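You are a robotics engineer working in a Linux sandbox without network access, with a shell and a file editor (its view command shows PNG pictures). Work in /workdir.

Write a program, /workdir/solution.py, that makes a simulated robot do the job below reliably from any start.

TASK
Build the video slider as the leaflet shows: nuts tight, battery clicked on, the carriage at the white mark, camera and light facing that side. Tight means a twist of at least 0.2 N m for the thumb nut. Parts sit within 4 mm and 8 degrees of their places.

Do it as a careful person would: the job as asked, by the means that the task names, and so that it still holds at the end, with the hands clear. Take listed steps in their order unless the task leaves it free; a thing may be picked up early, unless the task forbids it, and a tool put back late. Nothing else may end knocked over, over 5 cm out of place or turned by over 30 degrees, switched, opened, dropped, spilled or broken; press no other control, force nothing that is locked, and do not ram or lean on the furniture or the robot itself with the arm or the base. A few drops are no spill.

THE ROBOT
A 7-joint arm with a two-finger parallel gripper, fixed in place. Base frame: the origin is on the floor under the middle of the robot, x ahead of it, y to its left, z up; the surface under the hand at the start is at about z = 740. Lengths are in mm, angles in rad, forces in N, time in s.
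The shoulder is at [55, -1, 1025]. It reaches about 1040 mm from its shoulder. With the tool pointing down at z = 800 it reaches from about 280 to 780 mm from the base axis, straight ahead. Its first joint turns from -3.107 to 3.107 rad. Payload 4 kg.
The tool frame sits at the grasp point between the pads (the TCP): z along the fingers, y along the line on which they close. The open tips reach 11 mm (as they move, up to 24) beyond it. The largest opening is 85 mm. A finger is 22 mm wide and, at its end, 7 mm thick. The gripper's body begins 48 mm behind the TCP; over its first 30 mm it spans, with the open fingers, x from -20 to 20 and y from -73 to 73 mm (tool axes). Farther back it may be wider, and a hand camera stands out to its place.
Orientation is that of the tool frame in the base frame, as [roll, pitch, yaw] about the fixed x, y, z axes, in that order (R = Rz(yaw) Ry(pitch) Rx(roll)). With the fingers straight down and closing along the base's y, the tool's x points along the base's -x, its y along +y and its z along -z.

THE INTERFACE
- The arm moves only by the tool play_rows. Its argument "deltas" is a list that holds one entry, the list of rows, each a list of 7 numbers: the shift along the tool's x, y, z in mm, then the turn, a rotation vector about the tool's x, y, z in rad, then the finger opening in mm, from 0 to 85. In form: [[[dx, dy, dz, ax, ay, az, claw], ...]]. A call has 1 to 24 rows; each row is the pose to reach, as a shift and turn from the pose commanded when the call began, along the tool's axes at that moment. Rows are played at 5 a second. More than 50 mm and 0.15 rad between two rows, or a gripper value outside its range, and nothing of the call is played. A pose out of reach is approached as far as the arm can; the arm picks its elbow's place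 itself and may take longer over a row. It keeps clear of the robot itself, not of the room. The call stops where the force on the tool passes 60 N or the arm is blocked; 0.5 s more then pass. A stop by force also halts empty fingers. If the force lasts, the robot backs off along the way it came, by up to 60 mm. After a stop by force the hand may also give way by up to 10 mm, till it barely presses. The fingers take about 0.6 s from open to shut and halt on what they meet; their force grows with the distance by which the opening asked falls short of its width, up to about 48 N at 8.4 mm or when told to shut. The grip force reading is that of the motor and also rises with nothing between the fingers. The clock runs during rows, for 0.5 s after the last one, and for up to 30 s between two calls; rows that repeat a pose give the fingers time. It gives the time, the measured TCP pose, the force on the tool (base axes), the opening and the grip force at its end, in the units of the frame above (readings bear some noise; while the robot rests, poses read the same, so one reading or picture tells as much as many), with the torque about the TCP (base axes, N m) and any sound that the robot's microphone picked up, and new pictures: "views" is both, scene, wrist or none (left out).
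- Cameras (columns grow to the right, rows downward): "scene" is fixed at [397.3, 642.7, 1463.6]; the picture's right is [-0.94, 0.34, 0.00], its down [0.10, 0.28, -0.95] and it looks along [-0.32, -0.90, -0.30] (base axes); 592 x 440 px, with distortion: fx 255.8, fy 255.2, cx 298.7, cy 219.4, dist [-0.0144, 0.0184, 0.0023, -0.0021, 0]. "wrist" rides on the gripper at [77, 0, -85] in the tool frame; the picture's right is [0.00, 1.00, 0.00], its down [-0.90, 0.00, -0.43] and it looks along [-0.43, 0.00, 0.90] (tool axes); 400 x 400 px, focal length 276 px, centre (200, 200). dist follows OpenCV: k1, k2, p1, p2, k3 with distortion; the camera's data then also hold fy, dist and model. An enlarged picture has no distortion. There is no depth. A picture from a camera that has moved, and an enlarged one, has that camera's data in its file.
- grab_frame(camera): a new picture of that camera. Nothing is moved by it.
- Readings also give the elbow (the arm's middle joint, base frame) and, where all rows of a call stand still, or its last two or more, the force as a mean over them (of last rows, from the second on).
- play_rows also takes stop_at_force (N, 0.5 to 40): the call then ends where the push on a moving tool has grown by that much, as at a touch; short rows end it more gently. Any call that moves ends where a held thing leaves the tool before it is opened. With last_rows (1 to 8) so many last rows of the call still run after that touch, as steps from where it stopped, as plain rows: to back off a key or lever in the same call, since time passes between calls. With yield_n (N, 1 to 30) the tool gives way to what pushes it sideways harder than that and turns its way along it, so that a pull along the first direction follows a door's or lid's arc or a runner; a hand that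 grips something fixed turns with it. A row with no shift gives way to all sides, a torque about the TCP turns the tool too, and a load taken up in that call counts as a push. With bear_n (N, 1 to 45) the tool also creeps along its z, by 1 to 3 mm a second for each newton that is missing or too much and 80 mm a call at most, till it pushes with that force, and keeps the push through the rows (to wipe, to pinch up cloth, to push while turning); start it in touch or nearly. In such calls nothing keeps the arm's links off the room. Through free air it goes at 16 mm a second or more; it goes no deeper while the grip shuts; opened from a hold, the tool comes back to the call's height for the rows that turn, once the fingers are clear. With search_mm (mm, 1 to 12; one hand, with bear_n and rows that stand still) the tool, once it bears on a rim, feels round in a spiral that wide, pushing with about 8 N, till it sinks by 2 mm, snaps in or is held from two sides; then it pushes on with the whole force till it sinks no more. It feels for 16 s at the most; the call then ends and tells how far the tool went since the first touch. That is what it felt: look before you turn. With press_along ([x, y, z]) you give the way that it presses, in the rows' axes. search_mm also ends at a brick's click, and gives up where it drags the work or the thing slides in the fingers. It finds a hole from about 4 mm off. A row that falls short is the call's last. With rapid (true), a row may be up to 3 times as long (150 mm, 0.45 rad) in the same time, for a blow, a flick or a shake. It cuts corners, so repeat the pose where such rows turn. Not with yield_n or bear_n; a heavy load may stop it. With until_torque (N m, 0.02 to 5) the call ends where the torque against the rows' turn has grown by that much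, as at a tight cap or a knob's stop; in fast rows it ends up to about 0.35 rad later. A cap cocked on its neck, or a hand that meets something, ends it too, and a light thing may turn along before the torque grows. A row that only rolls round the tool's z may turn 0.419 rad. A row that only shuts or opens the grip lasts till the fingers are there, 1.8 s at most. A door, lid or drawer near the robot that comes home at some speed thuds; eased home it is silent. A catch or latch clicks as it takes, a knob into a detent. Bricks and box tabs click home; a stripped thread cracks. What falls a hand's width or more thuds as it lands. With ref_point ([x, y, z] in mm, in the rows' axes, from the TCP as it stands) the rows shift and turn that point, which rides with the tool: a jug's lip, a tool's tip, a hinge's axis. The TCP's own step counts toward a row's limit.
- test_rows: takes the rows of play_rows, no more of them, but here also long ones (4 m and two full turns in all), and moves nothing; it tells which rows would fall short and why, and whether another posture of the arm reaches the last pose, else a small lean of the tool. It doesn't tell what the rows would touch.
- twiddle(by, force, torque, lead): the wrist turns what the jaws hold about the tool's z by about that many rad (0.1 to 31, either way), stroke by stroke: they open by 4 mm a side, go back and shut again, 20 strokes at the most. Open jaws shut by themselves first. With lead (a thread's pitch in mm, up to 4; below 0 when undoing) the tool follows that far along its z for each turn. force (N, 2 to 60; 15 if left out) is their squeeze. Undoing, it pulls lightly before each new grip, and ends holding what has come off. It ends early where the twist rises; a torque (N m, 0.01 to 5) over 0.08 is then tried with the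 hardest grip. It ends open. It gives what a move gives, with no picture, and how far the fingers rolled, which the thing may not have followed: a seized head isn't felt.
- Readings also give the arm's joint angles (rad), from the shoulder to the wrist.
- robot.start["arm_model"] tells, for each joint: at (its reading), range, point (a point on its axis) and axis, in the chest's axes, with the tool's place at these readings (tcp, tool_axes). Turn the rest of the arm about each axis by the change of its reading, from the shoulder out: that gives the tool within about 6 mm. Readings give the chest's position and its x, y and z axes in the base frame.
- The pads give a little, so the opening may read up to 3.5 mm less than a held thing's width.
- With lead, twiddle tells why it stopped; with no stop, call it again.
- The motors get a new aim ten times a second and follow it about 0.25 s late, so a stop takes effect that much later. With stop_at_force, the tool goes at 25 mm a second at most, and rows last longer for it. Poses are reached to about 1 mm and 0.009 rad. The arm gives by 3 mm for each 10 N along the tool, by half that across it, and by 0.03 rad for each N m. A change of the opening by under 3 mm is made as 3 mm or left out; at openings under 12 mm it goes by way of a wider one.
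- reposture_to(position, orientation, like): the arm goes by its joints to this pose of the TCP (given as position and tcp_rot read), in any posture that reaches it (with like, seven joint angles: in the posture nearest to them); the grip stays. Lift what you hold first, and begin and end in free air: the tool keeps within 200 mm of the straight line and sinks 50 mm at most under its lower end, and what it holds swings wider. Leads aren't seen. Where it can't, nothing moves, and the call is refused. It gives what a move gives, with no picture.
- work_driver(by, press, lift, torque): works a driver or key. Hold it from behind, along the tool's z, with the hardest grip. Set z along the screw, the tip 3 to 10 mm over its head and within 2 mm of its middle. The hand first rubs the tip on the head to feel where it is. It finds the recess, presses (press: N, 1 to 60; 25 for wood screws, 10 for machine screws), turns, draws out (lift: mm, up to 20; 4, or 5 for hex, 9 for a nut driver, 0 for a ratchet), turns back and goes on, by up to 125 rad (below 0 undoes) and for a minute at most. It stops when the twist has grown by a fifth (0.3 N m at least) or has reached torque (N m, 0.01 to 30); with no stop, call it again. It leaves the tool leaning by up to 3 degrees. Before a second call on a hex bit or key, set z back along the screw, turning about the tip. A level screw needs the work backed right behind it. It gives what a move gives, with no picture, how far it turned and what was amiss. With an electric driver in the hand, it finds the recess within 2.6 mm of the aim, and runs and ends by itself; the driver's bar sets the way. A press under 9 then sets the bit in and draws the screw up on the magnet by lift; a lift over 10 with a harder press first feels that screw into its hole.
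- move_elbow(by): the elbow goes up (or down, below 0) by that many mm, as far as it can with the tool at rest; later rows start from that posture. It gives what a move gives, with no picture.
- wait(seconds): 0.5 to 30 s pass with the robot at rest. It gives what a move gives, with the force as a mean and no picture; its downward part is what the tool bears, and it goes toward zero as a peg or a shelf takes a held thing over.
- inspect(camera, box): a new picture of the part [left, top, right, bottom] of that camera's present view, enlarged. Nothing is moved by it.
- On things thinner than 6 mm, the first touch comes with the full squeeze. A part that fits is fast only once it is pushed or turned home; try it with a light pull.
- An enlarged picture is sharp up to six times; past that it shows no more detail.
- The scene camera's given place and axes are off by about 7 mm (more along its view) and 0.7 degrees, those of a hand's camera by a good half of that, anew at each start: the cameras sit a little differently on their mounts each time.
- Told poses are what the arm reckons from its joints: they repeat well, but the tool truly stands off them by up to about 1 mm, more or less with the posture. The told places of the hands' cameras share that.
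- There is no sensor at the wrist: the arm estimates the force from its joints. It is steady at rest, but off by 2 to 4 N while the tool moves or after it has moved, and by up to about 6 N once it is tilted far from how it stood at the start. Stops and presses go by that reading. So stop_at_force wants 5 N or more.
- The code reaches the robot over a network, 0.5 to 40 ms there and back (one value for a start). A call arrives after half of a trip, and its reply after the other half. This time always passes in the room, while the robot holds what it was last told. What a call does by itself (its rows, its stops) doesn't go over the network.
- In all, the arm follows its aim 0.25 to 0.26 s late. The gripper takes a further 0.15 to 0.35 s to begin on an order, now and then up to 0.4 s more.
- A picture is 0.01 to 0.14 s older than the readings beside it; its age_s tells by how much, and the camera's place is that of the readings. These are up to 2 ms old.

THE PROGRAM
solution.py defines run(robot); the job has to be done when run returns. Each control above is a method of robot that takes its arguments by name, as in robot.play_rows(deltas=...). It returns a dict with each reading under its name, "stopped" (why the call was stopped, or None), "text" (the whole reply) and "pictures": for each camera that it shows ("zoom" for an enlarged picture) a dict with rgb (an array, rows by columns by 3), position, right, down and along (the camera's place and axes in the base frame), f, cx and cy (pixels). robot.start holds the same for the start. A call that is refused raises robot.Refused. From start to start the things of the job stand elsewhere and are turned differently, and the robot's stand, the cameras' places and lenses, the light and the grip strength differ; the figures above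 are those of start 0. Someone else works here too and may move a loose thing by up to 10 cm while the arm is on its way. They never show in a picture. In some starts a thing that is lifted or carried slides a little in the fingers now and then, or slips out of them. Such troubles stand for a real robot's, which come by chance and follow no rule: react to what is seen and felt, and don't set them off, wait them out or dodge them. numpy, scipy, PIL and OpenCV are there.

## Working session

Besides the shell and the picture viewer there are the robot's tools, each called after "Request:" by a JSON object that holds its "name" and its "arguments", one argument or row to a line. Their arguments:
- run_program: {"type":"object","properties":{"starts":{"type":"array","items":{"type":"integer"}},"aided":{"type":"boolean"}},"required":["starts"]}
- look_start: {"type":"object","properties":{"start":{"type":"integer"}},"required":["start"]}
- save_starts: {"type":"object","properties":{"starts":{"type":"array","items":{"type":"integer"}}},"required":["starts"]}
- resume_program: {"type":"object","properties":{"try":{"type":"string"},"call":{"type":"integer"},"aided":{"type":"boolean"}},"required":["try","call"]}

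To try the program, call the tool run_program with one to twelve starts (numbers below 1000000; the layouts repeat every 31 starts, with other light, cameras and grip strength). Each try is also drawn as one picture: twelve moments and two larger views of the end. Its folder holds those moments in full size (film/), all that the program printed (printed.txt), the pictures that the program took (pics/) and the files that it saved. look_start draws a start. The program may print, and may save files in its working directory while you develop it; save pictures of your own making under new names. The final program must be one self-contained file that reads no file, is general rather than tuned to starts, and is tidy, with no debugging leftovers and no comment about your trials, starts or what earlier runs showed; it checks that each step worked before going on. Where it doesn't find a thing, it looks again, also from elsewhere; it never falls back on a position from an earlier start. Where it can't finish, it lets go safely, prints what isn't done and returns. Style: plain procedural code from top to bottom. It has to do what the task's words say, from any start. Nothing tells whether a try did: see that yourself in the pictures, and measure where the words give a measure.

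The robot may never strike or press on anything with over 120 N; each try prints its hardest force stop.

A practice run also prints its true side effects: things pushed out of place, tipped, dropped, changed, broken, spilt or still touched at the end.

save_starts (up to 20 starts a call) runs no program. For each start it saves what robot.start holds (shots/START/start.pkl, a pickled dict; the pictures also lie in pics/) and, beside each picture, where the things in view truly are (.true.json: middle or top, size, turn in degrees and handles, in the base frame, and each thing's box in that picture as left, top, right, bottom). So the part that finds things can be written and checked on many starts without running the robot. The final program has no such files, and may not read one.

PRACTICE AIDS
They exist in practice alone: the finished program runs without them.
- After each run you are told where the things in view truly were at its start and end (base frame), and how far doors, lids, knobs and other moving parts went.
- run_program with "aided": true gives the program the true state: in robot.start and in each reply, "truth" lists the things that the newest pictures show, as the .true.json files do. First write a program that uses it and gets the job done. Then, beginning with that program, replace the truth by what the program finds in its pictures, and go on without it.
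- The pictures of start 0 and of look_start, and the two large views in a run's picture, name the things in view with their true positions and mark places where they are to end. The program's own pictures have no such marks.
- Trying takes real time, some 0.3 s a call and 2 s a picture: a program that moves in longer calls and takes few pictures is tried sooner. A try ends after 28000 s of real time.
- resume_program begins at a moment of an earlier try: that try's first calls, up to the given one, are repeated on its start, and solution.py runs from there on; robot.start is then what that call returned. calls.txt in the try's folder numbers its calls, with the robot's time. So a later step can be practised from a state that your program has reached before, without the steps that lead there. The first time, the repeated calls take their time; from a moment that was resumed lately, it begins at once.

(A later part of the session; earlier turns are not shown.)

```bash
cd /workdir && cat src/00_head.py src/10_geometry.py src/20_parts.py
```

```text
"""Builds the video slider that the leaflet shows.

Every part has a small model of boxes and drums. The hand camera finds the parts
by fitting the models' edges to its pictures. Each part is then gripped, measured
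again in the fingers and over its seat, set in, and looked at once more.
Lengths are in mm, angles in rad, forces in N. Poses are 4x4 matrices.
"""
from functools import lru_cache
from operator import itemgetter
from types import SimpleNamespace

import cv2
import numpy as np
from scipy.spatial.transform import Rotation

TURN = 2 * np.pi
BENCH = 740.0

# Hue ranges in degrees; the other colours are shades of grey.
HUES = {'red': (-22, 11), 'wood': (5, 38), 'orange': (17, 40), 'yellow': (30, 64), 'gold': (30, 66),
        'lime': (62, 105), 'teal': (160, 195), 'blue': (195, 232), 'purple': (250, 295)}
COLOURS = [*HUES, 'grey', 'dark', 'white']

state = SimpleNamespace()


class Trouble(Exception):
    """A step did not work as it should."""


# ---------------------------------------------------------------- poses

X, Y, Z = np.eye(3)
inv = np.linalg.inv
norm = np.linalg.norm
first = itemgetter(0)


def unit(v):
    return v / np.maximum(norm(v, axis=-1, keepdims=True), 1e-9)


def wrap(angle):
    return (angle + np.pi) % (2 * np.pi) - np.pi


def pose(place=(0, 0, 0), turn=(0, 0, 0)):
    """A 4x4 pose from a place and a rotation vector."""
    T = np.eye(4)
    T[:3, :3] = cv2.Rodrigues(np.array(turn, float))[0]
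    T[:3, 3] = place
    return T


def turn_of(T):
    return Rotation.from_matrix(T[:3, :3]).as_rotvec()


def yaw_of(T):
    return np.arctan2(T[1, 0], T[0, 0])


def moved(T, shift=(0, 0, 0), turn=(0, 0, 0)):
    """T shifted, and turned about its own origin, both in base axes."""
    return pose(T[:3, 3] + shift, turn) @ pose(-T[:3, 3]) @ T


def apply(T, points):
    return points @ T[:3, :3].T + T[:3, 3]


def swing(a, b):
    """The shortest turn that takes direction a to direction b."""
    axis = np.cross(a, b)
    return unit(axis) * np.arctan2(norm(axis), a @ b)


def bearing(angle):
    return np.array([np.cos(angle), np.sin(angle), 0.0])


# ---------------------------------------------------------------- shapes
# A shape is convex. It has planes (normal, offset) that bound it, skin points
# (place, normal) and edge points (place, the two normals that meet there,
# rounding radius, weight of the edge where it is not on the silhouette).

def spaced(low, high, step):
    count = max(1, int((high - low) / step + 0.63))
    return low + (high - low) * (np.arange(count) + 0.5) / count


def box(xs, ys, zs, colour='grey', rounding=0.3, step=2.0):
    """Each extent is a pair of bounds, or a width that is centred on zero."""
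    span = np.array([s if np.ndim(s) else (-s / 2, s / 2) for s in (xs, ys, zs)], float)
    span.sort(axis=1)
    axes = np.eye(3)
    planes, edges, skin = [], [], []
    for i, j, k in ((0, 1, 2), (1, 2, 0), (2, 0, 1)):
        for side in (0, 1):
            n = axes[i] * (2 * side - 1)
            face = axes[i] * span[i, side]
            planes.append([*n, n @ face])
            skin += [[*(face + axes[j] * a + axes[k] * b), *n]
                     for a in spaced(*span[j], 2.5 * step) for b in spaced(*span[k], 2.5 * step)]
            for other in (0, 1):
                m = axes[j] * (2 * other - 1)
                corner = face + axes[j] * span[j, other] - rounding * (n + m)
                edges += [[*(corner + axes[k] * a), *n, *m, rounding, 1 / (1 + 8 * rounding ** 2)]
                          for a in spaced(span[k, 0] + rounding, span[k, 1] - rounding, step)]
    return SimpleNamespace(planes=np.array(planes), edges=np.array(edges), skin=np.array(skin), colour=colour)


def drum(diameter, low, high, colour='grey', axis=2, middle=(0, 0, 0), step=2.0):
    w, u, v = np.roll(np.eye(3), -axis, axis=0)
    middle, r = np.array(middle, float), diameter / 2

    def out(a):
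        return np.cos(a) * u + np.sin(a) * v

    planes = [[*w, high + middle @ w], [*-w, -low - middle @ w]]
    planes += [[*out(a), 0.98 * r + middle @ out(a)] for a in spaced(0, TURN, TURN / 16)]
    edges = [[*(middle + h * w), *out(a), *out(a + TURN / 8), r, 0]
             for a in spaced(0, TURN, TURN / 8) for h in spaced(low, high, step)]
    skin = [[*(middle + r * out(a) + h * w), *out(a)] for a in spaced(0, TURN, 5 / r) for h in spaced(low, high, 5)]
    for h, n in ((low, -w), (high, w)):
        edges += [[*(middle + r * out(a) + h * w), *n, *out(a), 0, 1] for a in spaced(0, TURN, min(2 / r, 0.3))]
        skin += [[*(middle + s * out(a) + h * w), *n] for s in spaced(0, r, 5) for a in spaced(0, TURN, 5 / s)]
    return SimpleNamespace(planes=np.array(planes), edges=np.array(edges), skin=np.array(skin), colour=colour)


def dome(diameter, height, colour):
    """The upper half of a ball whose middle is at that height."""
    def out(a, b):
        return np.cos(b) * bearing(a) + np.sin(b) * Z

    middle, r = height * Z, diameter / 2
    normals = [out(a, b) for a in spaced(0, TURN, 0.6) for b in (0.2, 0.7, 1.2)]
    planes = [[*-Z, -height]] + [[*n, 0.92 * r + n @ middle] for n in normals]
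    edges = [[*middle, *out(a, 0), *Z, r, 0] for a in spaced(0, TURN, 2 / r)]
    skin = [[*(middle + r * n), *n] for n in normals]
    return SimpleNamespace(planes=np.array(planes), edges=np.array(edges), skin=np.array(skin), colour=colour)


def rim(shape, normal=Z):
    """Only the outline of one face of a shape: the mouth of a hole, or a print."""
    one, other = (shape.edges[:, i:i + 3] @ normal > 0.99 for i in (3, 6))
    return SimpleNamespace(planes=None, edges=shape.edges[one | other], skin=shape.skin[:0], colour=None)


def unseen(shape):
    """A box that only takes up room."""
    return SimpleNamespace(planes=shape.planes, edges=shape.edges[:0], skin=shape.skin[:0], colour=None)


def corners_of(planes):
    """The corners of a box."""
    return np.array(np.meshgrid(*planes[:, 3].reshape(3, 2) * (-1, 1))).reshape(3, -1).T


def distance(solids, points):
    """How far the points lie outside all the solids; below zero inside."""
    return np.min([(points @ s[:, :3].T - s[:, 3]).max(axis=-1) for s in solids], axis=0)


def model(*shapes):
    """Shapes joined to one body, without the edges that lie flush or inside."""
    solids = [s.planes for s in shapes if s.planes is not None]
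    edges = []
    for shape in shapes:
        e = shape.edges
        others = [s for s in solids if s is not shape.planes]
        if shape.planes is not None and others:
            n, m = e[:, 3:6], e[:, 6:9]
            corner = e[:, :3] + e[:, 9:10] * np.where(e[:, 10:] > 0, n + m, unit(n + m))
            beyond, left, right = (distance(others, corner + 0.3 * (a * n + b * m)) < 0
                                   for a, b in ((1, 1), (1, -1), (-1, 1)))
            e = e[beyond.astype(int) == left.astype(int) + right]
        edges.append(e)
    edges = np.vstack(edges)
    skin = np.vstack([s.skin for s in shapes])
    colours = np.array([COLOURS.index(s.colour) for s in shapes for _ in s.skin])
    bare = distance(solids, skin[:, :3] + 0.5 * skin[:, 3:]) > 0
    cloud = np.vstack([skin[bare, :3], edges[:, :3] + edges[:, 9:10] * unit(edges[:, 3:6] + edges[:, 6:9])])
    middle = (cloud.min(axis=0) + cloud.max(axis=0)) / 2
    bulk = np.vstack([cloud] + [corners_of(s.planes) for s in shapes if not len(s.edges)])
    low, high = bulk.min(axis=0), bulk.max(axis=0)
    return SimpleNamespace(solids=solids, edges=edges, skin=skin[bare], colours=colours[bare], cloud=cloud, low=low,
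                           high=high, middle=middle, radius=norm(bulk - middle, axis=1).max(), templates={})


def hidden(solids, points, eye):
    """Which points have one of the solids between them and the eye."""
    rays = eye - points
    result = np.zeros(len(points), bool)
    for s in solids:
        speed = rays @ s[:, :3].T + 1e-12
        at = (s[:, 3] - 0.05 - points @ s[:, :3].T) / speed
        enter = np.where(speed < 0, at, 0).max(axis=1, initial=0)
        result |= enter < np.where(speed > 0, at, 1).min(axis=1, initial=1)
    return result


def contour(body, eye):
    """The edge points of a body that the eye sees, the directions across them, and their weights."""
    e = body.edges
    sight = eye - e[:, :3]
    a = (sight * e[:, 3:6]).sum(axis=1) - e[:, 9]
    b = (sight * e[:, 6:9]).sum(axis=1) - e[:, 9]
    facing = (a * b < 0) | ((a > 0) & (b > 0) & (e[:, 10] > 0))
    e, a, b = e[facing], a[facing, None], b[facing, None]
    n, m, rounding, outline = e[:, 3:6], e[:, 6:9], e[:, 9:10], a * b < 0
    normal = unit(np.where(outline, abs(b) * n + abs(a) * m, n + m))
    points = e[:, :3] + rounding * normal
    sideways = np.cross(unit(np.cross(n, m)), unit(points - eye))
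    across = np.where(outline, normal, unit(sideways))
    weight = np.where(outline[:, 0], 1.0, e[:, 10]) * norm(sideways, axis=1)
    seen = ~hidden(body.solids, points + 0.6 * rounding * (e[:, 10:] > 0) * unit(n + m), eye)
    return points[seen], across[seen], weight[seen]


# ---------------------------------------------------------------- the parts
# A part's origin is under its middle, with z up as it sits in the slider.
# The base's x runs along the rods, and its white mark is on the -y side.

SIDES = (1, -1)
STUD_X = 159.2
ROD_Y = 18.0

# How far a rough pose may be off: three shifts and three turns.
FLAT = (15, 15, 0.5, 0.003, 0.003, 0.3)
LEANING = (15, 15, 1.0, 0.05, 0.05, 0.3)
LOOSE = (15, 15, 4.0, 0.15, 0.15, 0.3)


def spins(count, axis=Z, flip_at=None):
    """The poses in which a part looks the same: turns about an axis, and perhaps end for end."""
    result = [pose(turn=axis * TURN * k / count) for k in range(count)]
    if flip_at is not None:
        result += [T @ pose(2 * flip_at * axis, np.roll(axis, 1) * np.pi) for T in result]
    return result


def grip(height, across, width, depths, cost=0.0):
    """Two opposite faces to hold at that height, and how far beyond it the finger tips may go."""
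    return SimpleNamespace(middle=height * Z, across=across, width=width, depths=depths, cost=cost)


def kind(body, alike, grips=(), count=1, heights=(0.0,), squeeze=9.0, play=FLAT):
    """The heights are those over the bench at which the origin of a loose, upright one may be."""
    return SimpleNamespace(body=body, alike=alike, grips=grips, count=count, squeeze=squeeze, play=play,
                           stances=[pose(Z * (BENCH + height)) for height in heights])


def grooved(length, slab, ribs, colour):
    """A slab with three ribs, between which the two rods lie."""
    return [box(length, 58.8, slab, colour), box(length, 20, ribs, colour),
            *(box(length, (26.1 * s, 29.4 * s), ribs, colour) for s in SIDES)]


def pocket(x, length, width, top, y=0.0):
    return rim(box((x - length / 2, x + length / 2), (y - width / 2, y + width / 2), (0, top), rounding=0))


KINDS = {
    'carriage': kind(
        model(*grooved(190, (6, 25.4), (0, 6), 'blue'), pocket(0, 37, 37, 25.4), pocket(46, 11, 30.8, 25.4),
              *(pocket(80 * s, 12.9, 12.9, 25.4) for s in SIDES), rim(drum(21.3, 0, 25.4, middle=(-48, 0, 0)))),
        spins(1), [grip(14, Y, 58.8, (8, 4, 0))]),
    'base': kind(
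        model(box(356, 80, (0, 11.8), 'dark', 0.8, 3), pocket(0, 12.2, 14.4, 12, y=-33.1),
              *(box((172.2 * s, 178 * s), 60, (11.8, 37.6), 'dark', 0.5) for s in SIDES),
              *(drum(6, 11.8, 60.5, middle=(STUD_X * s, 0, 0)) for s in SIDES)),
        spins(1)),
    'leaflet': kind(
        model(box(420, (0, 150), (-2, 0), 'white', 0, 6), unseen(box(420, (0, 297), (-150, -2), step=50)),
              unseen(box(420, (150, 297), (-2, 0), step=50))),
        spins(1), count=0),
    'stand': kind(
        model(box(120, 110, (0, 19.6), 'wood', step=3), pocket(-35.5, 12, 32.3, 19.6, y=-30)), spins(1)),
    'rod': kind(
        model(drum(15, -151, 151, axis=0, step=18), drum(15, -171, -151, axis=0), drum(15, 151, 171, axis=0)),
        spins(24, X, 0), [grip(0, Y, 15, (5.5, 4, 2.5))], 2, (7.5, 19.3)),
    'windscreen': kind(
        model(drum(32, 0, 29, 'yellow'), dome(31.6, 28, 'yellow')),
        spins(24), [grip(19, Y, 32, (9, 5, 1))], squeeze=2.5),
    'riser': kind(
        model(box(36, 36, (0, 24), 'gold', 1.5), box(12, 12, (24, 32), 'grey', 0.6)),
        spins(4), [grip(16, Y, 36, (6, 3, 0))]),
    'drive': kind(
        model(box(10, 30, (0, 52), 'purple', 2)),
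        spins(2, flip_at=26), [grip(38, Y, 30, (10, 5, 2, -2)), grip(38, X, 10, (10, 5, 0), 0.1)]),
    'battery': kind(
        model(box(44, 26, (0, 18), 'teal', 2.3)),
        spins(2, flip_at=9), [grip(10, Y, 26, (6, 3, 0)), grip(11, X, 44, (5, 3, 0), 1), grip(9, Z, 18, (6, 0), 2)]),
    'level': kind(
        model(drum(20, 0.3, 15.8, 'lime'), rim(drum(4.7, 0, 15.8))),
        spins(24), [grip(11, Y, 20, (4, 2, 0.5)), grip(8, Z, 15.5, (4, 1), 2)]),
    'clamp': kind(
        model(*grooved(24, (6.4, 15.5), (0, 6.4), 'red'), rim(drum(7.5, 0, 15.5)), rim(drum(7.5, 0, 15.5), -Z)),
        spins(2), [grip(9.5, Y, 58.8, (6, 3, 0.5)), grip(9.5, X, 24, (6, 3, 0.5), 1)], 2),
    'camera': kind(
        model(box(58, 36, (0, 43.6), 'white'), drum(28.5, -30.7, -18, 'dark', 1, (0, 0, 23.7)),
              *(box((22.9 * s, 25.4 * s), 24, (43.6, 47.5), 'white') for s in SIDES)),
        spins(1), [grip(28, X, 58, (14, 8, 2)), grip(22, Z, 43.6, (4, -2), 3)]),
    'light': kind(
        model(box(46, 26, (0, 43.8)), box(46, (-20.5, -13), (0, 5.8)),
              *(box((19.8 * s, 23 * s), (-17.4, -13), (5.8, 43.8)) for s in SIDES),
              *(box((16.1 * s, 23 * s), (-20.5, -17.4), (5.8, 43.8)) for s in SIDES)),
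        spins(1), [grip(28, X, 46, (14, 8, 2)), grip(28, Y, 26, (12, 6), 0.6), grip(22, Z, 43.8, (4, -2), 3)]),
    'saddle': kind(
        model(*grooved(24, (0, 12.7), (12.7, 19.5), 'grey'), rim(drum(7.3, 0, 19.5)), rim(drum(7.3, 0, 19.5), -Z)),
        spins(2), [grip(11, Y, 58.8, (7, 4, 1)), grip(10, X, 24, (6, 3, 0), 3)], 2),
    'microphone': kind(
        model(box(22, 22, (0, 21.8), 'dark'), drum(16, 21.8, 58.3), rim(drum(13, 0, 59.8))),
        spins(4), [grip(44, Y, 16, (14, 8, 2))]),
    'nut': kind(
        model(drum(26.1, 4.6, 15.7, 'dark'), drum(16, 0, 4.6, 'dark'), rim(drum(7.8, 0, 15.7))),
        spins(24), [grip(10, Y, 26, (6, 4, 1))], 2),
    'post': kind(
        model(box(12, 12, (0, 70), 'grey', 0.7)),
        spins(4, flip_at=35), [grip(56, Y, 12, (12, 6, 2, -2))], 2, (4.7, 0.0), play=LEANING),
    'filter': kind(
        model(box(38.6, 3.2, (0, 52), 'orange', 0.5)),
        spins(2, flip_at=26), [grip(46, Y, 3.2, (6, 4, 2))], heights=(6.0,), play=LEANING),
}


# ---------------------------------------------------------------- the hand

def tip_of(opening):
    """How far the finger tips reach beyond the TCP."""
    return 24.0 - 55 * (1 - np.sqrt(1 - ((opening / 2 - 5.5) / 57.15) ** 2))


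@lru_cache(maxsize=None)
def hand_at(opening):
    """The hand in the tool frame: its pads, its fingers with the pads, and all of it."""
    def pair(xs, inner, outer, zs):
        return [box(xs, (inner * s, outer * s), zs, rounding=0, step=5) for s in SIDES]

    half, tip = opening / 2, tip_of(opening)
    pads = pair(22, half, half + 7.3, (tip - 37, tip))
    links = [*pair(18, half + 7.3, half + 14, (tip - 37, tip - 6)), *pair(39, half, half + 27, (tip - 50, tip - 37)),
             *pair(39, 0.8 * half, min(half + 34, 73), (tip - 60, tip - 50)), box(76, 76, (-70, -62), step=8)]
    palm = [box(40, 124 + opening / 4, (-92, tip - 60), step=8), box(84, 84, (-170, -72), step=12),
            box((35, 105), 46, (-128, -72), step=8), box((30, 80), 98, (-175, -128), step=12),
            box(98, 98, (-365, -170), step=20)]
    return SimpleNamespace(pads=model(*pads), fingers=model(*pads, *links), rest=model(*links, *palm))


def hand(opening):
    return hand_at(int(round(min(max(opening, 0), 85))))
```

```bash
cd /workdir && cat src/30_arm.py src/40_vision.py
```

```text
# ---------------------------------------------------------------- the arm

UPPER_ARM, FOREARM, HAND_LENGTH = 421.0, 314.0, 310.0
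FULL_STRETCH = 731.0
CRUISE = BENCH + 95


def note(reply):
    state.tool = pose(reply['position'], Rotation.from_euler('xyz', reply['tcp_rot']).as_rotvec())
    state.roll, state.opening = reply['joint angles'][6], reply['opening']
    return reply


def azimuth(place):
    return np.arctan2(place[1] - state.shoulder[1], place[0] - state.shoulder[0])


def posture(T):
    """How far the wrist is from the shoulder, and the angles of its three joints, with the elbow up."""
    wrist = T[:3, 3] - HAND_LENGTH * T[:3, 2] - state.shoulder
    stretch, out = norm(wrist), unit(wrist * (1, 1, 0))
    side = np.array([-out[1], out[0], 0])
    cosine = (FOREARM ** 2 + stretch ** 2 - UPPER_ARM ** 2) / (2 * FOREARM * stretch)
    pitch = np.arcsin(wrist[2] / stretch) - np.arccos(min(max(cosine, -1), 1))
    forearm, under = np.cos(pitch) * out + np.sin(pitch) * Z, np.sin(pitch) * out - np.cos(pitch) * Z
    x, y, z = forearm @ T[:3, :3]
    return SimpleNamespace(stretch=stretch, swivel=np.arctan2(side @ T[:3, 2], under @ T[:3, 2]),
                           bend=np.arctan2(np.hypot(x, y), z), roll=np.arctan2(y, x))


def strain(T):
    """How awkward a pose of the tool is for the arm; endless where it cannot be reached."""
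    p = posture(T)
    if not 250 < p.stretch < FULL_STRETCH or p.bend > 1.95 or abs(p.swivel) > 1.2 or abs(p.roll) > 2.8:
        return np.inf
    return (max(p.stretch - 690, 0) / 50) ** 2 + 2 * max(abs(p.roll) - 2.3, 0) ** 2 + 0.4 * p.swivel ** 2


def tool_pose(place, tilt, twist):
    """The tool pointing down, twisted off the arm's bearing, and then tilted by a rotation vector."""
    return pose(place, tilt) @ pose(turn=Z * (azimuth(place) + twist)) @ pose(turn=X * np.pi)


def attitude(T, roll):
    """Place, tilt and twist of a pose of the tool. Its last joint tells in which round the twist is."""
    tilt = swing(-Z, T[:3, 2])
    twist = yaw_of(pose(turn=-tilt) @ T) - azimuth(T[:3, 3])
    return np.array([*T[:3, 3], *tilt, roll + wrap(twist - roll)])


def leg(start, end, speed):
    """The rows from one attitude to another, with a soft start and end."""
    change = end - start
    turning = norm(change[3:6]) + abs(change[6]) + 1.3 * abs(wrap(azimuth(end) - azimuth(start)))
    count = int(np.ceil(1.5 * max(5 * norm(change[:3]) / speed, turning / 0.14)))
    shares = np.arange(1, count + 1) / max(count, 1)
    return [tool_pose(a[:3], a[3:6], a[6]) for a in start + np.outer(shares ** 2 * (3 - 2 * shares), change)]


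def play(path, **options):
    """Takes the tool through the poses. Gives the last reply; a stop that was not asked for is trouble."""
    for begin in range(0, len(path), 24):
        steps = [inv(state.aim) @ T for T in path[begin:begin + 24]]
        rows = [[float(v) for v in (*D[:3, 3], *turn_of(D), state.claw)] for D in steps]
        reply = note(state.robot.play_rows(deltas=[rows], **options))
        state.aim = state.tool if reply['stopped'] else state.aim @ steps[-1]
        log_stop(reply, options)
        if reply['stopped']:
            if not options:
                raise Trouble(f"a move was stopped ({reply['stopped']})")
            break
    return reply


def glide(goal, speed=80.0, rest=1, **options):
    """Goes straight to a pose nearby."""
    start = attitude(state.aim, state.roll)
    return play(leg(start, attitude(goal, start[6]), speed) + [goal] * rest, **options)


def set_claw(opening):
    state.claw = float(np.clip(opening, 0, 85))
    return play([state.aim] * 5)


def trim(share=0.5):
    """Rows count from the commanded pose. This moves the idea of it toward where the free tool really is."""
    error = inv(state.aim) @ state.tool
    if norm(error[:3, 3]) > 8 or norm(turn_of(error)) > 0.06:
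        state.aim = state.tool
        raise Trouble('the arm fell short of its aim')
    state.aim = state.aim @ pose(share * error[:3, 3], share * turn_of(error))


# ---------------------------------------------------------------- keeping clear

def gap_to(body, T, others):
    """The least distance from a body to the others (body, pose); 40 stands for plenty."""
    gap, points = 40.0, apply(T, body.cloud)
    for other, U in others:
        local = apply(inv(U), points)
        local = local[(np.maximum(other.low - local, local - other.high) < gap).all(axis=1)]
        if len(local):
            gap = min(gap, distance(other.solids, local).min(),
                      distance(body.solids, apply(inv(T) @ U, other.cloud)).min())
    return gap


def lowest(body, T):
    return (body.cloud @ T[2, :3]).min() + T[2, 3]


def carried(T):
    """What moves with the tool at that pose, as (body, pose)."""
    shape = hand(state.opening)
    return [(shape.pads, T), (shape.rest, T)] + ([(state.held.body, T @ state.hold)] if state.held else [])


def room(T):
    others = blockers_of(state.held)
    return min(min(gap_to(body, U, others), lowest(body, U) - BENCH) for body, U in carried(T))


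def within_reach(T):
    """The pose, drawn in as far as the arm needs."""
    while posture(T).stretch > FULL_STRETCH + 2 and norm((T[:3, 3] - state.shoulder)[:2]) > 300:
        T = moved(T, -bearing(azimuth(T[:3, 3])))
    return T


def raised(a, height):
    """An attitude lifted until the hand and its load are over that height."""
    T = tool_pose(a[:3], a[3:6], a[6])
    T = moved(T, Z * max(0, height - min(lowest(*item) for item in carried(T))))
    return attitude(within_reach(T), a[6])


def travel(goal):
    """Goes up, across and down to a pose, no higher than is needed to keep clear of everything."""
    start, end = attitude(state.aim, state.roll), attitude(goal, posture(goal).roll)
    speed = 170.0 if state.held else 235.0
    needed = min(15, room(state.aim) - 1, room(goal) - 1)
    floor = BENCH if norm((end - start)[:2]) < 60 else CRUISE
    for height in np.arange(floor, BENCH + 340, 30):
        stops = [start, raised(start, height), raised(end, height), end]
        path = [T for a, b in zip(stops, stops[1:]) for T in leg(a, b, speed)]
        if all(room(T) >= needed for T in path):
            play(path + [goal] * 2)
            trim()
            return
    raise Trouble('no free way was found')


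def cheapest(options, extra):
    """The best of the options (cost, item), where a slow, further cost is worked out only as far as needed."""
    best = (np.inf, None)
    for cost, item in sorted(options, key=first):
        if cost >= best[0]:
            break
        cost += extra(item)
        if cost < best[0]:
            best = (cost, item)
    return best


# ---------------------------------------------------------------- pictures

NOMINAL_MOUNT = pose((76.87, 0, -84.43), (-0.3489, -0.3489, 1.5425))


def frame(tool, lens):
    """What the hand camera takes in with the tool at that pose: a picture without its pixels."""
    return SimpleNamespace(tool=tool, opening=state.opening, f=lens['f'], size=len(lens['rgb']), cache={},
                           centre=np.array([lens['cx'], lens['cy']]) - 0.5, load=None)


def develop(data):
    """A picture of the hand camera, with the tool's pose from both the reading and the camera's data."""
    told = pose(data['position'], Rotation.from_matrix(
        np.column_stack([data['right'], data['down'], data['along']])).as_rotvec())
    read = state.tool @ NOMINAL_MOUNT
    state.camera_gaps.append([*(read[:3, 3] - told[:3, 3]), *turn_of(read @ inv(told))])
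    gap = np.mean(state.camera_gaps, axis=0)
    tool = moved(told, gap[:3], gap[3:]) @ inv(NOMINAL_MOUNT)
    tool[:3, 3] = (tool[:3, 3] + state.tool[:3, 3]) / 2
    smooth = cv2.GaussianBlur(np.asarray(data['rgb'], np.float32), (0, 0), 0.8)
    grain = max(1.0, float(np.median(norm(smooth[::4, 1:] - smooth[::4, :-1], axis=2))))
    picture = frame(tool, data)
    picture.smooth, picture.grain, picture.place = smooth, grain, state.tool[:3, 3]
    log_picture(picture)
    return picture


def camera_of(picture):
    return picture.tool @ state.mount


def eye_of(picture):
    return camera_of(picture)[:3, 3]


def project(picture, points):
    local = apply(inv(camera_of(picture)), points)
    return local[..., :2] / np.maximum(local[..., 2:], 1) * picture.f + picture.centre


def rays_of(picture, pixels):
    flat = (pixels - picture.centre) / picture.f
    return np.concatenate([flat, np.ones_like(flat[..., :1])], axis=-1) @ camera_of(picture)[:3, :3].T


def pixel_size(picture, point):
    return norm(point - eye_of(picture)) / picture.f


def sample(image, pixels, smooth=cv2.INTER_NEAREST):
    if not pixels.size:
        return np.zeros(pixels.shape[:-1] + image.shape[2:], image.dtype)
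    grid = np.clip(pixels, -9, 9999).astype(np.float32).reshape(len(pixels), -1, 2)
    return cv2.remap(image, grid, None, smooth).reshape(pixels.shape[:-1] + image.shape[2:])


def open_view(picture):
    """One where the picture shows the room, zero at the border, on the fingers and on a load in them."""
    if 'open' not in picture.cache:
        mask = np.zeros((picture.size, picture.size), np.uint8)
        mask[3:-3, 3:-3] = 1
        fingers = hand(picture.opening).fingers
        for solid in fingers.solids:
            corners = corners_of(solid)
            corners += 0.6 * np.sign(corners - corners.mean(axis=0))
            outline = cv2.convexHull(project(picture, apply(picture.tool, corners)).astype(np.int32))
            cv2.fillConvexPoly(mask, outline, 0)
        if picture.load is not None:
            cv2.fillConvexPoly(mask, cv2.convexHull(project(picture, picture.load).astype(np.int32)), 0)
        picture.cache['open'] = mask
    return picture.cache['open']


def in_view(picture, points):
    return sample(open_view(picture), project(picture, points)) > 0


def colour_masks(picture):
    """For each pixel, one bit for each of the colours that it may have."""
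    if 'colours' not in picture.cache:
        hue, saturation, value = cv2.split(cv2.cvtColor(picture.smooth / state.cast, cv2.COLOR_RGB2HSV))
        bright = np.percentile(value[::4, ::4], 85)
        vivid = saturation * value > 12
        masks = [vivid & ((hue - low) % 360 < high - low) & (saturation > {'wood': 0.1, 'orange': 0.5}.get(name, 0.22))
                 for name, (low, high) in HUES.items()]
        plain = (saturation < 0.22) | ~vivid
        masks += [plain, plain & (value < 0.72 * bright), plain & (value > 0.6 * bright)]
        glare = (picture.smooth[..., :2].min(axis=2) > 235) & (picture.smooth[..., 2] <= picture.smooth[..., 1])
        masks[COLOURS.index('gold')] |= glare
        picture.cache['colours'] = sum(mask.astype(np.uint16) << k for k, mask in enumerate(masks))
    return picture.cache['colours']


def edge_field(picture, blur):
    """Edge directions as doubled angles, of length 127 on a clear edge, spread by that many pixels."""
    level = int(round(2 * np.log2(max(blur, 0.5))))
    if level not in picture.cache:
        blur = 2 ** (level / 2)
        image = picture.smooth if blur < 2 else cv2.GaussianBlur(picture.smooth, (0, 0), blur / 2 - 0.3)
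        gx, gy = (cv2.Scharr(image, cv2.CV_32F, *d, scale=max(blur / 2, 1) / 32) for d in ((1, 0), (0, 1)))
        xx, yy, xy = (gx * gx).sum(axis=2), (gy * gy).sum(axis=2), (gx * gy).sum(axis=2)
        mask = open_view(picture).astype(np.float32)
        gain = mask / (xx + yy + (3 + 1.5 * picture.grain) ** 2)
        field = cv2.GaussianBlur(np.dstack([(xx - yy) * gain, 2 * xy * gain]), (0, 0), blur)
        picture.cache[level] = np.round(127 * np.dstack([field, mask])).astype(np.int8)
    return picture.cache[level]


def edge_mask(picture):
    if 'edges' not in picture.cache:
        picture.cache['edges'] = (norm(edge_field(picture, 1)[..., :2] / 127, axis=2) > 0.45).astype(np.uint8)
    return picture.cache['edges']


def doubled(picture, points, across):
    """The doubled angle, in the picture, of the direction across each edge."""
    along = np.cross(across, unit(points - eye_of(picture)))
    u, v = unit(project(picture, points + along) - project(picture, points)).T
    return np.stack([v * v - u * u, -2 * u * v], axis=-1)


# ---------------------------------------------------------------- fitting a model to pictures

def unblocked(picture, points, blockers):
    """Which points show in the picture, with the blockers (body, pose) standing in the room."""
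    free, eye = in_view(picture, points), eye_of(picture)
    for body, T in blockers:
        middle = apply(T, body.middle) - eye
        near = np.flatnonzero(free & (norm(np.cross(unit(points - eye), middle), axis=1) < body.radius))
        if len(near):
            free[near] = ~hidden(body.solids, apply(inv(T), points[near]), apply(inv(T), eye))
    return free


def visible_edges(body, T, picture, blockers=()):
    points, across, weight = contour(body, apply(inv(T), eye_of(picture)))
    points, across = apply(T, points), across @ T[:3, :3].T
    free = unblocked(picture, points, blockers)
    return points[free], across[free], weight[free], weight[free].sum() / max(weight.sum(), 1e-6)


def match_edges(picture, points, across, reach):
    """How far across each model edge the picture's nearest clear edge lies, and how clear it is."""
    step = max(pixel_size(picture, points.mean(axis=0)) / 2, reach / 20)
    count = int(reach / step) + 3
    offsets = np.arange(-count, count + 1) * step
    along = np.cross(across, unit(points - eye_of(picture)))
    profile = sum(sample(picture.smooth, project(picture, (points + side * along)[:, None] + across[:, None]
                                                 * offsets[:, None]), cv2.INTER_CUBIC) for side in (-0.6, 0, 0.6)) / 3
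    slope = norm(profile[:, 2:] - profile[:, :-2], axis=2)
    inner = slope[:, 1:-1]
    tops = (inner >= slope[:, 2:]) & (inner > slope[:, :-2])
    merit = tops * inner / (inner + 8 + 3 * picture.grain) * np.exp(-(offsets[2:-2] / reach) ** 2)
    rows, best = np.arange(len(points)), merit.argmax(axis=1)
    before, at, after = slope[rows, best], slope[rows, best + 1], slope[rows, best + 2]
    gap = offsets[best + 2] + step * np.clip((before - after) / 2 / np.minimum(before - 2 * at + after, -1e-6), -1, 1)
    return gap, tops.any(axis=1) * at ** 2 / (at ** 2 + (2 + 2 * picture.grain) ** 2)


def edge_terms(body, T, picture, reach, blockers=()):
    """Edge points, the directions across them, their gaps to the picture's edges, and robust weights."""
    points, across, weight, _ = visible_edges(body, T, picture, blockers)
    if not len(points):
        return points, across, weight, weight
    size = pixel_size(picture, points.mean(axis=0))
    reach = max(reach, 2 * size)
    gap, clear = match_edges(picture, points, across, reach)
    trust = min(0.3, 14 / weight.sum()) / (0.12 ** 2 + (0.4 * size) ** 2)
    return points, across, gap, trust * weight * clear / (1 + (gap / (0.4 * reach)) ** 2) ** 2


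def fit(body, T, pictures, play, blockers=(), reaches=(3, 2, 1.5, 1, 0.7, 0.7), about=None):
    """The pose near T that fits the pictures best.

    play tells how far the pose may be off: three shifts and three turns in the frame `about`,
    which by default has the base's axes and lies in the middle of the body.
    """
    about = pose(apply(T, body.middle)) if about is None else about
    stiffness = np.diag(1 / np.square(play))
    change, start = np.zeros(6), inv(about) @ T
    for reach in reaches:
        normal, pull = stiffness.copy(), -stiffness @ change
        for picture in pictures:
            points, across, gap, weight = edge_terms(body, T, picture, reach, blockers)
            across = across @ about[:3, :3]
            slopes = np.hstack([across, np.cross(apply(inv(about), points) - change[:3], across)])
            normal += slopes.T @ (slopes * weight[:, None])
            pull += slopes.T @ (weight * gap)
        change += np.linalg.solve(normal, pull)
        T = about @ pose(change[:3], change[3:]) @ start
    return T


def support(body, T, pictures, blockers=()):
    """The shares of a model's visible edges and colours that the pictures bear out, and how much of it shows."""
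    edges, colours, shown = np.array([0, 1e-6]), np.array([0, 1e-6]), 0.0
    for picture in pictures:
        points, across, weight, share = visible_edges(body, T, picture, blockers)
        if not len(points):
            continue
        near = max(0.4, max(1.1, 0.003 * picture.f) * pixel_size(picture, points.mean(axis=0)))
        gap, clear = match_edges(picture, points, across, 2 * near)
        found = unit(sample(edge_field(picture, 1), project(picture, points + across * gap[:, None]))[:, :2] / 127)
        aligned = (found * doubled(picture, points, across)).sum(axis=1) > 0.75
        edges += weight @ (aligned * (abs(gap) < near) * np.minimum(1.5 * clear, 1)), weight.sum()
        shown += share
        eye = apply(inv(T), eye_of(picture))
        facing = (unit(eye - body.skin[:, :3]) * body.skin[:, 3:]).sum(axis=1)
        index = np.flatnonzero(facing > 0.2)[::len(facing) // 500 + 1]
        spots = apply(T, body.skin[index, :3])
        area = facing[index] * unblocked(picture, spots, blockers) * ~hidden(body.solids, body.skin[index, :3], eye)
        colours += area @ (sample(colour_masks(picture), project(picture, spots)) >> body.colours[index] & 1), area.sum()
    return SimpleNamespace(edges=edges[0] / edges[1], colours=colours[0] / colours[1], shown=shown)


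def quality(body, T, pictures, blockers=()):
    """One number from 0 to 1 for how surely the body is there."""
    found = support(body, T, pictures, blockers)
    return found.edges * min(1, found.colours / 0.6) * min(1, found.shown / 0.15)


# ---------------------------------------------------------------- searching for a model

def template(body, eye):
    """A few evenly spread edge points of a body, as seen from about the direction of the eye."""
    key = tuple(np.round(unit(eye - body.middle) * 8).astype(int))
    if key not in body.templates:
        points, across, weight = contour(body, body.middle + unit(np.array(key, float)) * 400)
        chosen = np.searchsorted(np.cumsum(weight), spaced(0, 1, 1 / 64) * weight.sum()) if len(points) else []
        body.templates[key] = points[chosen], across[chosen]
    return body.templates[key]


def scan(body, poses, shifts, pictures, blur):
    """Tries each pose at each shift. Gives the best score at each shift and the number of its pose."""
    total = np.zeros((len(poses), len(shifts)), np.float32)
    count = np.full_like(total, 16)
    for picture in pictures:
        camera, centre = camera_of(picture), shifts.mean(axis=0)
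        field = edge_field(picture, blur / pixel_size(picture, poses[0][:3, 3] + centre))
        lens = np.array([[picture.f, 0, picture.centre[0]], [0, picture.f, picture.centre[1]], [0, 0, 1]])
        lens = lens @ camera[:3, :3].T
        spread = (lens @ (shifts - centre).T).astype(np.float32)
        for k, T in enumerate(poses):
            points, across = template(body, (camera[:3, 3] - centre - T[:3, 3]) @ T[:3, :3])
            if not len(points):
                continue
            points = apply(T, points) + centre
            weights = np.zeros((len(points), 3, 2), np.float32)
            weights[:, :2, 0], weights[:, 2, 1] = doubled(picture, points, across @ T[:3, :3].T), 1
            u, v, depth = spread[:, :, None] + (lens @ (points - camera[:3, 3]).T).astype(np.float32)[:, None]
            depth = np.maximum(depth, 20)
            seen = cv2.remap(field, u / depth, v / depth, cv2.INTER_NEAREST).astype(np.float32)
            sums = seen.reshape(len(shifts), -1) @ weights.reshape(-1, 2) / 127
            total[k] += sums[:, 0]
            count[k] += sums[:, 1]
    scores = total / count
    return scores.max(axis=0), scores.argmax(axis=0)


def peaks(body, poses, shifts, pictures, step, apart, count):
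    """The best few results of a scan, as (score, pose)."""
    scores, which = scan(body, poses, shifts, pictures, step / 2)
    found = []
    while len(found) < count and scores.max() > -1:
        best = scores.argmax()
        found.append((scores[best], moved(poses[which[best]], shifts[best])))
        scores[norm(shifts - shifts[best], axis=1) < apart] = -1
    return found


def best_pictures(pictures, points, count):
    """The pictures that show most of the points, sharply and from different sides."""
    middle, chosen = points.mean(axis=0), []
    shares = np.array([in_view(p, points).mean() for p in pictures])
    merits = np.where(shares > 0.2, shares - [0.15 * pixel_size(p, middle) for p in pictures], -np.inf)
    sights = unit(np.array([eye_of(p) for p in pictures]) - middle)
    while len(chosen) < count and merits.max() > -np.inf:
        best = merits.argmax()
        chosen.append(pictures[best])
        merits -= np.maximum(0.25 - norm(sights - sights[best], axis=1), 0)
        merits[best] = -np.inf
    return chosen


def promising(body, middles, pictures):
    """Which places for the body's middle have its main colour and some edges about them."""
    colour = np.bincount(body.colours).argmax()
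    votes = np.zeros(len(middles))
    for picture in pictures:
        span = 2 * int(min(np.sort(body.high - body.low)[1] / 2 + 2, 60) / pixel_size(picture, middles.mean(axis=0))) + 1
        pixels = project(picture, middles)
        tinted = cv2.dilate((colour_masks(picture) >> colour & 1).astype(np.uint8), np.ones((span // 3 + 1,) * 2))
        edgy = cv2.dilate(edge_mask(picture), np.ones((span, span)))
        votes += sample(open_view(picture), pixels) * (sample(tinted & edgy, pixels) - 0.45)
    return votes > 0


def search(body, poses, places, step, pictures, keep, blockers=()):
    """The most likely few of the poses at the places, well apart from each other."""
    found, apart = [], min(max(4 * step, 0.7 * body.radius), 40)
    lift = np.mean([apply(T, body.middle) for T in poses], axis=0)
    for other, U in blockers:
        places = places[distance(other.solids, apply(inv(U), places + lift)) > 0]
    if not len(places):
        return []
    blocks = np.floor((places[:, :2] - places[:, :2].min(axis=0)) / (40 * step)) @ (1, 1000)
    for block in np.unique(blocks):
        shifts = places[blocks == block]
        ring = np.array([bearing(a) * (body.radius / 2 + 15 * step) for a in spaced(0, TURN, 0.7)])
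        chosen = best_pictures(pictures, np.vstack([shifts[::len(shifts) // 9 + 1], shifts.mean(axis=0) + ring]) + lift, 3)
        shifts = shifts[promising(body, shifts + lift, chosen)]
        if len(shifts):
            found += peaks(body, poses, shifts, chosen, step, apart, min(keep, 4))
    result = []
    for score, T in sorted(found, key=lambda entry: -entry[0]):
        if score > 0.12 and all(norm(apply(T, body.middle) - apply(U, body.middle)) > 0.7 * apart for U in result):
            result.append(T)
    return result[:keep]
```

```bash
cd /workdir && cat src/45_spot.py src/50_look.py
```

```text
# ---------------------------------------------------------------- spotting parts

SURE = 0.55


def patch(radius, step):
    """Level shifts that fill a circle."""
    line = np.arange(-(radius // step), radius // step + 1) * step
    shifts = np.array(np.meshgrid(line, line, [0.0])).reshape(3, -1).T
    return shifts[norm(shifts, axis=1) <= radius + step / 2]


def turned(kind, stance, step):
    """A stance in all its different turns about the upright through the part's middle."""
    up, middle = stance[2, :3], apply(stance, kind.body.middle) * (1, 1, 0)
    repeats = sum(up @ S[:3, :3] @ up > 0.999 for S in kind.alike)
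    reach = norm((apply(stance, kind.body.cloud) - middle)[:, :2], axis=1).max()
    return [pose(turn=Z * a) @ pose(-middle) @ stance for a in spaced(0, TURN / repeats, min(1.3 * step / reach, 0.3))]


def resting(kind, level=BENCH):
    """The different ways in which a part can lie on a level surface."""
    ups = []
    for up in (Z, X, Y, -X, -Y, -Z):
        steady = abs(up) @ (kind.body.high - kind.body.low) < 100
        if steady and not any(other @ S[:3, :3] @ up > 0.99 for other in ups for S in kind.alike):
            ups.append(up)
    return [pose(Z * (level - (kind.body.cloud @ up).min()), swing(up, Z) if up[2] > -1 else X * np.pi) for up in ups]


def play_of(kind, T):
    """A part that stands as usual is known to be level and at its height."""
    usual = any(abs(T[2, 3] - S[2, 3]) < 2 and T[2, :3] @ S[2, :3] > 0.995 for S in kind.stances)
    return kind.play if usual else LOOSE


def blockers_of(*apart):
    """The known things, but for those, as bodies with poses."""
    return [(t.body, t.T) for t in state.things if t.T is not None and not any(t is other for other in apart)]


def upper_half(body, T):
    points = apply(T, body.cloud[::3])
    return points[points[:, 2] >= np.median(points[:, 2])]


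def overlaps(body, T, blockers):
    """Whether the upper half of a body would be inside something else, or just over or under it."""
    middle = apply(T, body.middle)
    points = np.vstack([upper_half(body, T) + rise * Z for rise in (-12, -6, 0, 6)])
    return any(distance(other.solids, apply(inv(U), points)).min() < -3 for other, U in blockers
               if norm(apply(U, other.middle) - middle) < body.radius + other.radius)


def coverage(body, T, pictures, blockers):
    """How much of a body the pictures take in; what shows from one place only counts less."""
    points, seen = upper_half(body, T)[::2], {}
    for picture in pictures:
        place = tuple(np.round(picture.place))
        seen[place] = seen.get(place, False) | unblocked(picture, points, blockers)
    return np.sqrt(np.minimum(np.sum(list(seen.values()), axis=0) / min(len(seen), 2), 1)).mean()


def settle(kind, T, pictures, blockers, play, reach, turns=()):
    """The best fit of a part within reach of a rough pose, or of other turns of it, as (quality, pose)."""
    body, step = kind.body, max(reach / 6, 1.0)
    middle = apply(T, body.middle) * (1, 1, 0)
    pictures = best_pictures(pictures, apply(T, body.cloud[::7]), 5) if len(pictures) > 5 else pictures
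    poses = [pose(middle, Z * a * min(reach / body.radius, 0.3)) @ pose(-middle) @ T for a in np.linspace(-1, 1, 9)]
    poses += [moved(U, middle) for U in turns]
    starts = [T] + [U for _, U in peaks(body, poses, patch(reach, step), pictures, step, 1.9 * step, 3)]
    fits = [fit(body, U, pictures, play, blockers, np.geomspace(1.5 * step, 0.6, 5)) for U in starts]
    found, T = max(((quality(body, U, pictures, blockers), U) for U in fits), key=first)
    if len(kind.alike) == 1 and len(turns):
        U = fit(body, T @ pose(turn=Z * np.pi), pictures, play, blockers)
        return max((found, T), (quality(body, U, pictures, blockers), U), key=first)
    return found, T


def spot(kind, stances, places, pictures, blockers, keep=6):
    """Where such a part may be, as (quality, pose), the best first. places(step) gives the places to try."""
    step = float(np.clip(kind.body.radius / 16, 3.5, 9))
    places, results = places(step), []
    for stance in stances:
        turns = turned(kind, stance, step)
        for T in search(kind.body, turns, places, step, pictures, keep, blockers):
            found, T = settle(kind, T, pictures, blockers, play_of(kind, T), 12, turns)
            if not overlaps(kind.body, T, blockers):
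                results.append((found * coverage(kind.body, T, pictures, blockers), T))
                if results[-1][0] > 0.75:
                    break
    return sorted(results, key=first, reverse=True)


# ---------------------------------------------------------------- looking

def viewfinder(tool):
    picture = frame(tool, state.lens)
    picture.load = apply(tool @ state.hold, state.held.body.cloud) if state.held else None
    return picture


def enlarged(left, top, side):
    box = [int(left), int(top), int(left) + int(side), int(top) + int(side)]
    return develop(state.robot.inspect(camera='wrist', box=box)['pictures']['zoom'])


def photograph(points=None, margin=0.0):
    """A picture of the hand camera; with points, enlarged until they and the margin just fill it."""
    if points is None:
        return develop(state.robot.grab_frame(camera='wrist')['pictures']['wrist'])
    view = frame(state.tool, state.lens)
    pixels = project(view, np.vstack([points + margin * s * axis for axis in (X, Y, Z) for s in SIDES]))
    low, high = np.clip([pixels.min(axis=0), pixels.max(axis=0)], 0, view.size)
    side = int(np.clip((high - low).max() + 8, view.size / 5, view.size))
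    return enlarged(*np.clip((low + high - side) / 2, 0, view.size - side), side)


def past_load(picture):
    """The same picture, with what the hand holds blanked out."""
    return SimpleNamespace(**{**vars(picture), 'load': viewfinder(picture.tool).load, 'cache': {}})


def aimed(target, side, span, twist):
    """The pose of the tool that shows the target clear of the fingers, from that side and distance."""
    T = tool_pose(target, swing(-Z, -side), twist) @ pose(turn=0.2 * Y)
    T[:3, 3] = target + side * span - T[:3, :3] @ state.mount[:3, 3]
    return T


def viewpoint(points, side, span, apart=()):
    """A free pose of the tool that shows the points, as nearly as may be from that side and distance."""
    target, others = points.mean(axis=0), blockers_of(state.held, *apart)
    points = points[::len(points) // 40 + 1]
    twist, inward = attitude(state.aim, state.roll)[6], -bearing(azimuth(target))
    options = []
    for lean in (0, 0.25, 0.5, 0.8, 1.2, -0.25):
        for stretch in (1, 1.35, 0.8):
            for other in (twist, *np.linspace(-2.4, 2.4, 13)):
                T = aimed(target, unit(side + lean * inward), span * stretch, other)
                options.append((strain(T) + abs(lean) + 1.5 * abs(stretch - 1) + 0.1 * abs(other - twist), T))

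    def drawbacks(T):
        seen = unblocked(viewfinder(T), points, others).mean()
        return 3 * (1 - seen) if room(T) > 25 and min(lowest(*item) for item in carried(T)) > BENCH + 80 else np.inf

    cost, T = cheapest(options, drawbacks)
    if T is None:
        raise Trouble('there is no place to look from')
    return T


def close_views(part, T, margin=25.0):
    """Pictures of a part at that pose from two sides; of a long one, at each of its ends."""
    points, pictures = part.body.cloud, []
    if part.body.radius > 150:
        regions = [(points[points[:, 0] * s > part.body.high[0] - 40], T[:3, 1]) for s in SIDES]
    else:
        regions = [(points, bearing(azimuth(T[:3, 3]) + TURN / 4))]
    for region, across in sorted(regions, key=lambda entry: norm(apply(T, entry[0][0]) - state.tool[:3, 3])):
        region = apply(T, region)
        span = 175 + 1.3 * norm(region - region.mean(axis=0), axis=1).max()
        nearer = np.sign((state.tool[:3, 3] - region.mean(axis=0)) @ across + 1e-6)
        for s in (nearer, -nearer):
            travel(viewpoint(region, unit(Z + 0.4 * s * across), span, [part]))
            pictures.append(past_load(photograph(region, margin)))
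    return pictures


def wide_views():
    """The whole view, and its two halves beyond the fingers enlarged."""
    size = len(state.lens['rgb'])
    return [past_load(p) for p in (photograph(), enlarged(0, 0, 0.6 * size), enlarged(0.4 * size, 0, 0.6 * size))]


def look_around(place):
    """Pictures of the bench about a place, from three sides."""
    points, pictures = place * (1, 1, 0) + Z * BENCH + patch(120, 60), []
    for angle in azimuth(place) + np.array([1.2, np.pi, -1.2]):
        travel(viewpoint(points, unit(Z + 0.3 * bearing(angle)), 380, state.things))
        pictures += wide_views()
    return pictures


def sweep(twist):
    """Pictures of all the bench that the arm can reach."""
    pictures = []
    start = np.sign(wrap(azimuth(state.tool[:3, 3]) - state.ahead) + 1e-6)
    for k, angle in enumerate(state.ahead + start * np.linspace(1.05, -1.05, 15)):
        radius, lean = ((740, 0.27), (470, 0.0))[k % 2]
        place = state.shoulder * (1, 1, 0) + radius * bearing(angle) + Z * BENCH
        travel(aimed(place, unit(Z - lean * bearing(angle)), 420, twist))
        pictures += wide_views()
    return pictures


def whole_bench(step):
    places = patch(980, step)
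    wanted = (norm(places, axis=1) > 200) & (places @ bearing(state.ahead) > 0.25 * norm(places, axis=1))
    return places[wanted] + state.shoulder * (1, 1, 0)


def near(place, radius):
    return lambda step: place * (1, 1, 0) + patch(radius, step)


# ---------------------------------------------------------------- finding

def thing(name, T=None):
    """A thing in the room. Once it is built in, it has a host and a seat in the host's frame."""
    return SimpleNamespace(name=name, kind=KINDS[name], body=KINDS[name].body, T=T, host=None, seat=None)


def shift(part, T):
    """Notes a new pose of a part, and takes along what is built onto it."""
    for other in state.things:
        if other.host is part:
            shift(other, T @ inv(part.T) @ other.T)
    part.T = T


def examine(part, guess):
    """Looks closely whether the part is about there, and notes its pose if so."""
    kind, others = part.kind, blockers_of(part, state.held)
    pictures = close_views(part, guess)
    stances = [moved(guess, Z * (S[2, 3] - guess[2, 3])) for S in kind.stances]
    results = []
    for T in [guess] if play_of(kind, guess) is LOOSE else stances:
        turns = turned(kind, T, 3.5) if part.body.radius < 150 else ()
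        results.append(settle(kind, T, pictures, others, play_of(kind, T), 14, turns))
    found, T = max(results, key=first)
    log_fit('examine', part, found, T, pictures, others, [r[0] for r in results])
    if found < SURE or overlaps(part.body, T, others) and play_of(kind, T) is not LOOSE:
        return False
    shift(part, T)
    return True


def guesses(part):
    """Where a part may be: where it was, then near there, then anywhere on the bench."""
    def spotted(stances, places, pictures):
        found = spot(part.kind, stances, places, pictures, blockers_of(part, state.held))
        log('spotted', part.name, [(round(q, 2), T[:3, 3].round()) for q, T in found[:4]])
        return [T for q, T in found[:3] if q > 0.33]

    tumbled = resting(part.kind)
    if part.T is not None:
        yield part.T
        place = apply(part.T, part.body.middle)
        pictures = look_around(place)
        yield from spotted(part.kind.stances + tumbled[1:], near(place, 170), pictures)
    for twist in (TURN / 4, -TURN / 4):
        pictures = sweep(twist)
        yield from spotted(part.kind.stances, whole_bench, pictures)
        yield from spotted(tumbled[1:], whole_bench, pictures)


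def locate(part):
    if not any(examine(part, guess) for guess in guesses(part)):
        raise Trouble(f'the {part.name} cannot be found')


def calibrate(carriage):
    """Finds how the hand camera sits on its mount, and its colour cast, from views of the carriage."""
    body, T = carriage.body, carriage.T
    middle, sightings, greys = apply(T, body.middle), [], []
    way = 1 if state.roll > 0 else -1
    for twist, span, angle, slant in ((2.3, 300, 0, 0), (1.4, 280, 2.6, 0.4), (0.5, 380, 0.6, 0.3),
                                      (-0.4, 280, 2.8, 0.35), (-1.3, 300, -0.7, 0.35), (-2.2, 280, 3.8, 0.3)):
        poses = [aimed(middle, unit(Z + share * slant * bearing(azimuth(middle) + way * angle)), span, way * twist)
                 for share in (1, 0.5, 0)]
        travel(next((U for U in poses if strain(U) < 2), poses[-1]))
        picture = photograph(apply(T, body.cloud), 20)
        found, U = settle(carriage.kind, T, [picture], (), (15, 15, 10, 0.03, 0.03, 0.2), 24)
        log_fit('calibrate', carriage, found, U, [picture], ())
        if found > SURE:
            sightings.append((picture, inv(camera_of(picture)) @ U))
        pixels = picture.smooth[::5, ::5].reshape(-1, 3)
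        greys.append(pixels[(pixels.min(axis=1) > np.maximum(0.7 * pixels.max(axis=1), 60)) & (pixels.max(axis=1) < 240)])
    if len(sightings) < 4:
        return False
    stiffness = np.diag(1 / np.square([20, 20, 0.3, 0.002, 0.002, 0.3, 4, 4, 6, 0.01, 0.01, 0.01]))
    change = np.zeros(12)
    for _ in range(3):
        normal, pull = stiffness.copy(), -stiffness @ change
        for picture, sighting in sightings:
            camera = camera_of(picture)
            seen, across, gap, weight = edge_terms(body, camera @ sighting, picture, 0.7)
            points = apply(T @ inv(camera @ sighting), seen)
            slopes = np.hstack([across, np.cross(points - middle - change[:3], across), -across @ camera[:3, :3],
                                -np.cross(points - camera[:3, 3], across) @ camera[:3, :3]])
            normal += slopes.T @ (slopes * weight[:, None])
            pull += slopes.T @ (weight * (gap + ((seen - points) * across).sum(axis=1)))
        change += np.linalg.solve(normal, pull)
        T = pose(middle + change[:3], change[3:6]) @ pose(-middle) @ carriage.T
        state.mount = NOMINAL_MOUNT @ pose(change[6:9], change[9:])
    carriage.T = T
    state.cast = np.median(np.sqrt(3) * unit(np.vstack(greys)), axis=0).astype(np.float32)
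    log('mount', change[6:9], change[9:] * 1000, 'cast', state.cast)
    return True


def find_carriage():
    """Looks round for the blue carriage, which is easy to tell even before the camera is calibrated."""
    kind, first_look = KINDS['carriage'], azimuth(state.tool[:3, 3])
    for angle in first_look + np.array([0, 0.5, -0.5, 1, -1, 0.25, -0.25, 0.75, -0.75, 1.5, -1.5]):
        place = state.shoulder * (1, 1, 0) + 500 * bearing(angle) + Z * BENCH
        travel(aimed(place, Z, 440, np.clip(state.roll, -2.3, 2.3)))
        pictures = [photograph()]
        turns = turned(kind, kind.stances[0], 7)
        for T in search(kind.body, turns, near(place, 280)(7), 7, pictures, 2):
            found, T = settle(kind, T, pictures, (), (20, 20, 10, 0.03, 0.03, 0.3), 16, turns)
            carriage = thing('carriage', pose((*T[:2, 3], BENCH), Z * yaw_of(T)))
            log_fit('first', carriage, found, T, pictures, ())
            if found > SURE and coverage(kind.body, T, pictures, ()) > 0.9 and calibrate(carriage):
                return carriage
    raise Trouble('the carriage cannot be found')


def find_leaflet(base):
    """The leaflet leans behind the base and faces the robot. The hand has to keep clear of it."""
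    kind = KINDS['leaflet']
    turns = [pose(Z * (BENCH + 2), Z * (state.ahead - TURN / 4 + a)) @ pose(turn=1.05 * X) for a in spaced(-1, 1, 0.05)]
    places = near(base.T[:3, 3] + 120 * bearing(state.ahead), 160)(9)
    found = [settle(kind, T, state.overview, blockers_of(), LEANING, 12)
             for T in search(kind.body, turns, places, 9, state.overview, 4)]
    log('leaflet', [(round(q, 2), T[:3, 3].round()) for q, T in found])
    return [thing('leaflet', T) for q, T in sorted(found, key=first)[-1:] if q > SURE]


def survey():
    """Finds all the things of the job."""
    state.things.append(find_carriage())
    state.ahead = azimuth(state.things[0].T[:3, 3])
    state.overview = sweep(np.copysign(TURN / 4, state.roll))
    log_fit('overview', state.things[0], 0, state.things[0].T, state.overview, ())
    for name, kind in list(KINDS.items())[1:]:
        stands = [t for t in state.things if t.name == 'stand' and t.T is not None and name in ('post', 'filter')]
        regions = [near(t.T[:3, 3], 80) for t in stands]
        for _ in range(kind.count):
            part = thing(name)
            for places in regions + [whole_bench]:
                found = spot(kind, kind.stances, places, state.overview, blockers_of(), 8)
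                log('survey', name, [(round(q, 2), T[:3, 3].round()) for q, T in found[:3]])
                if found and found[0][0] > 0.48:
                    part.T = found[0][1]
                    break
            state.things.append(part)
            if name == 'base':
                locate(part)
                state.things += find_leaflet(part)
```

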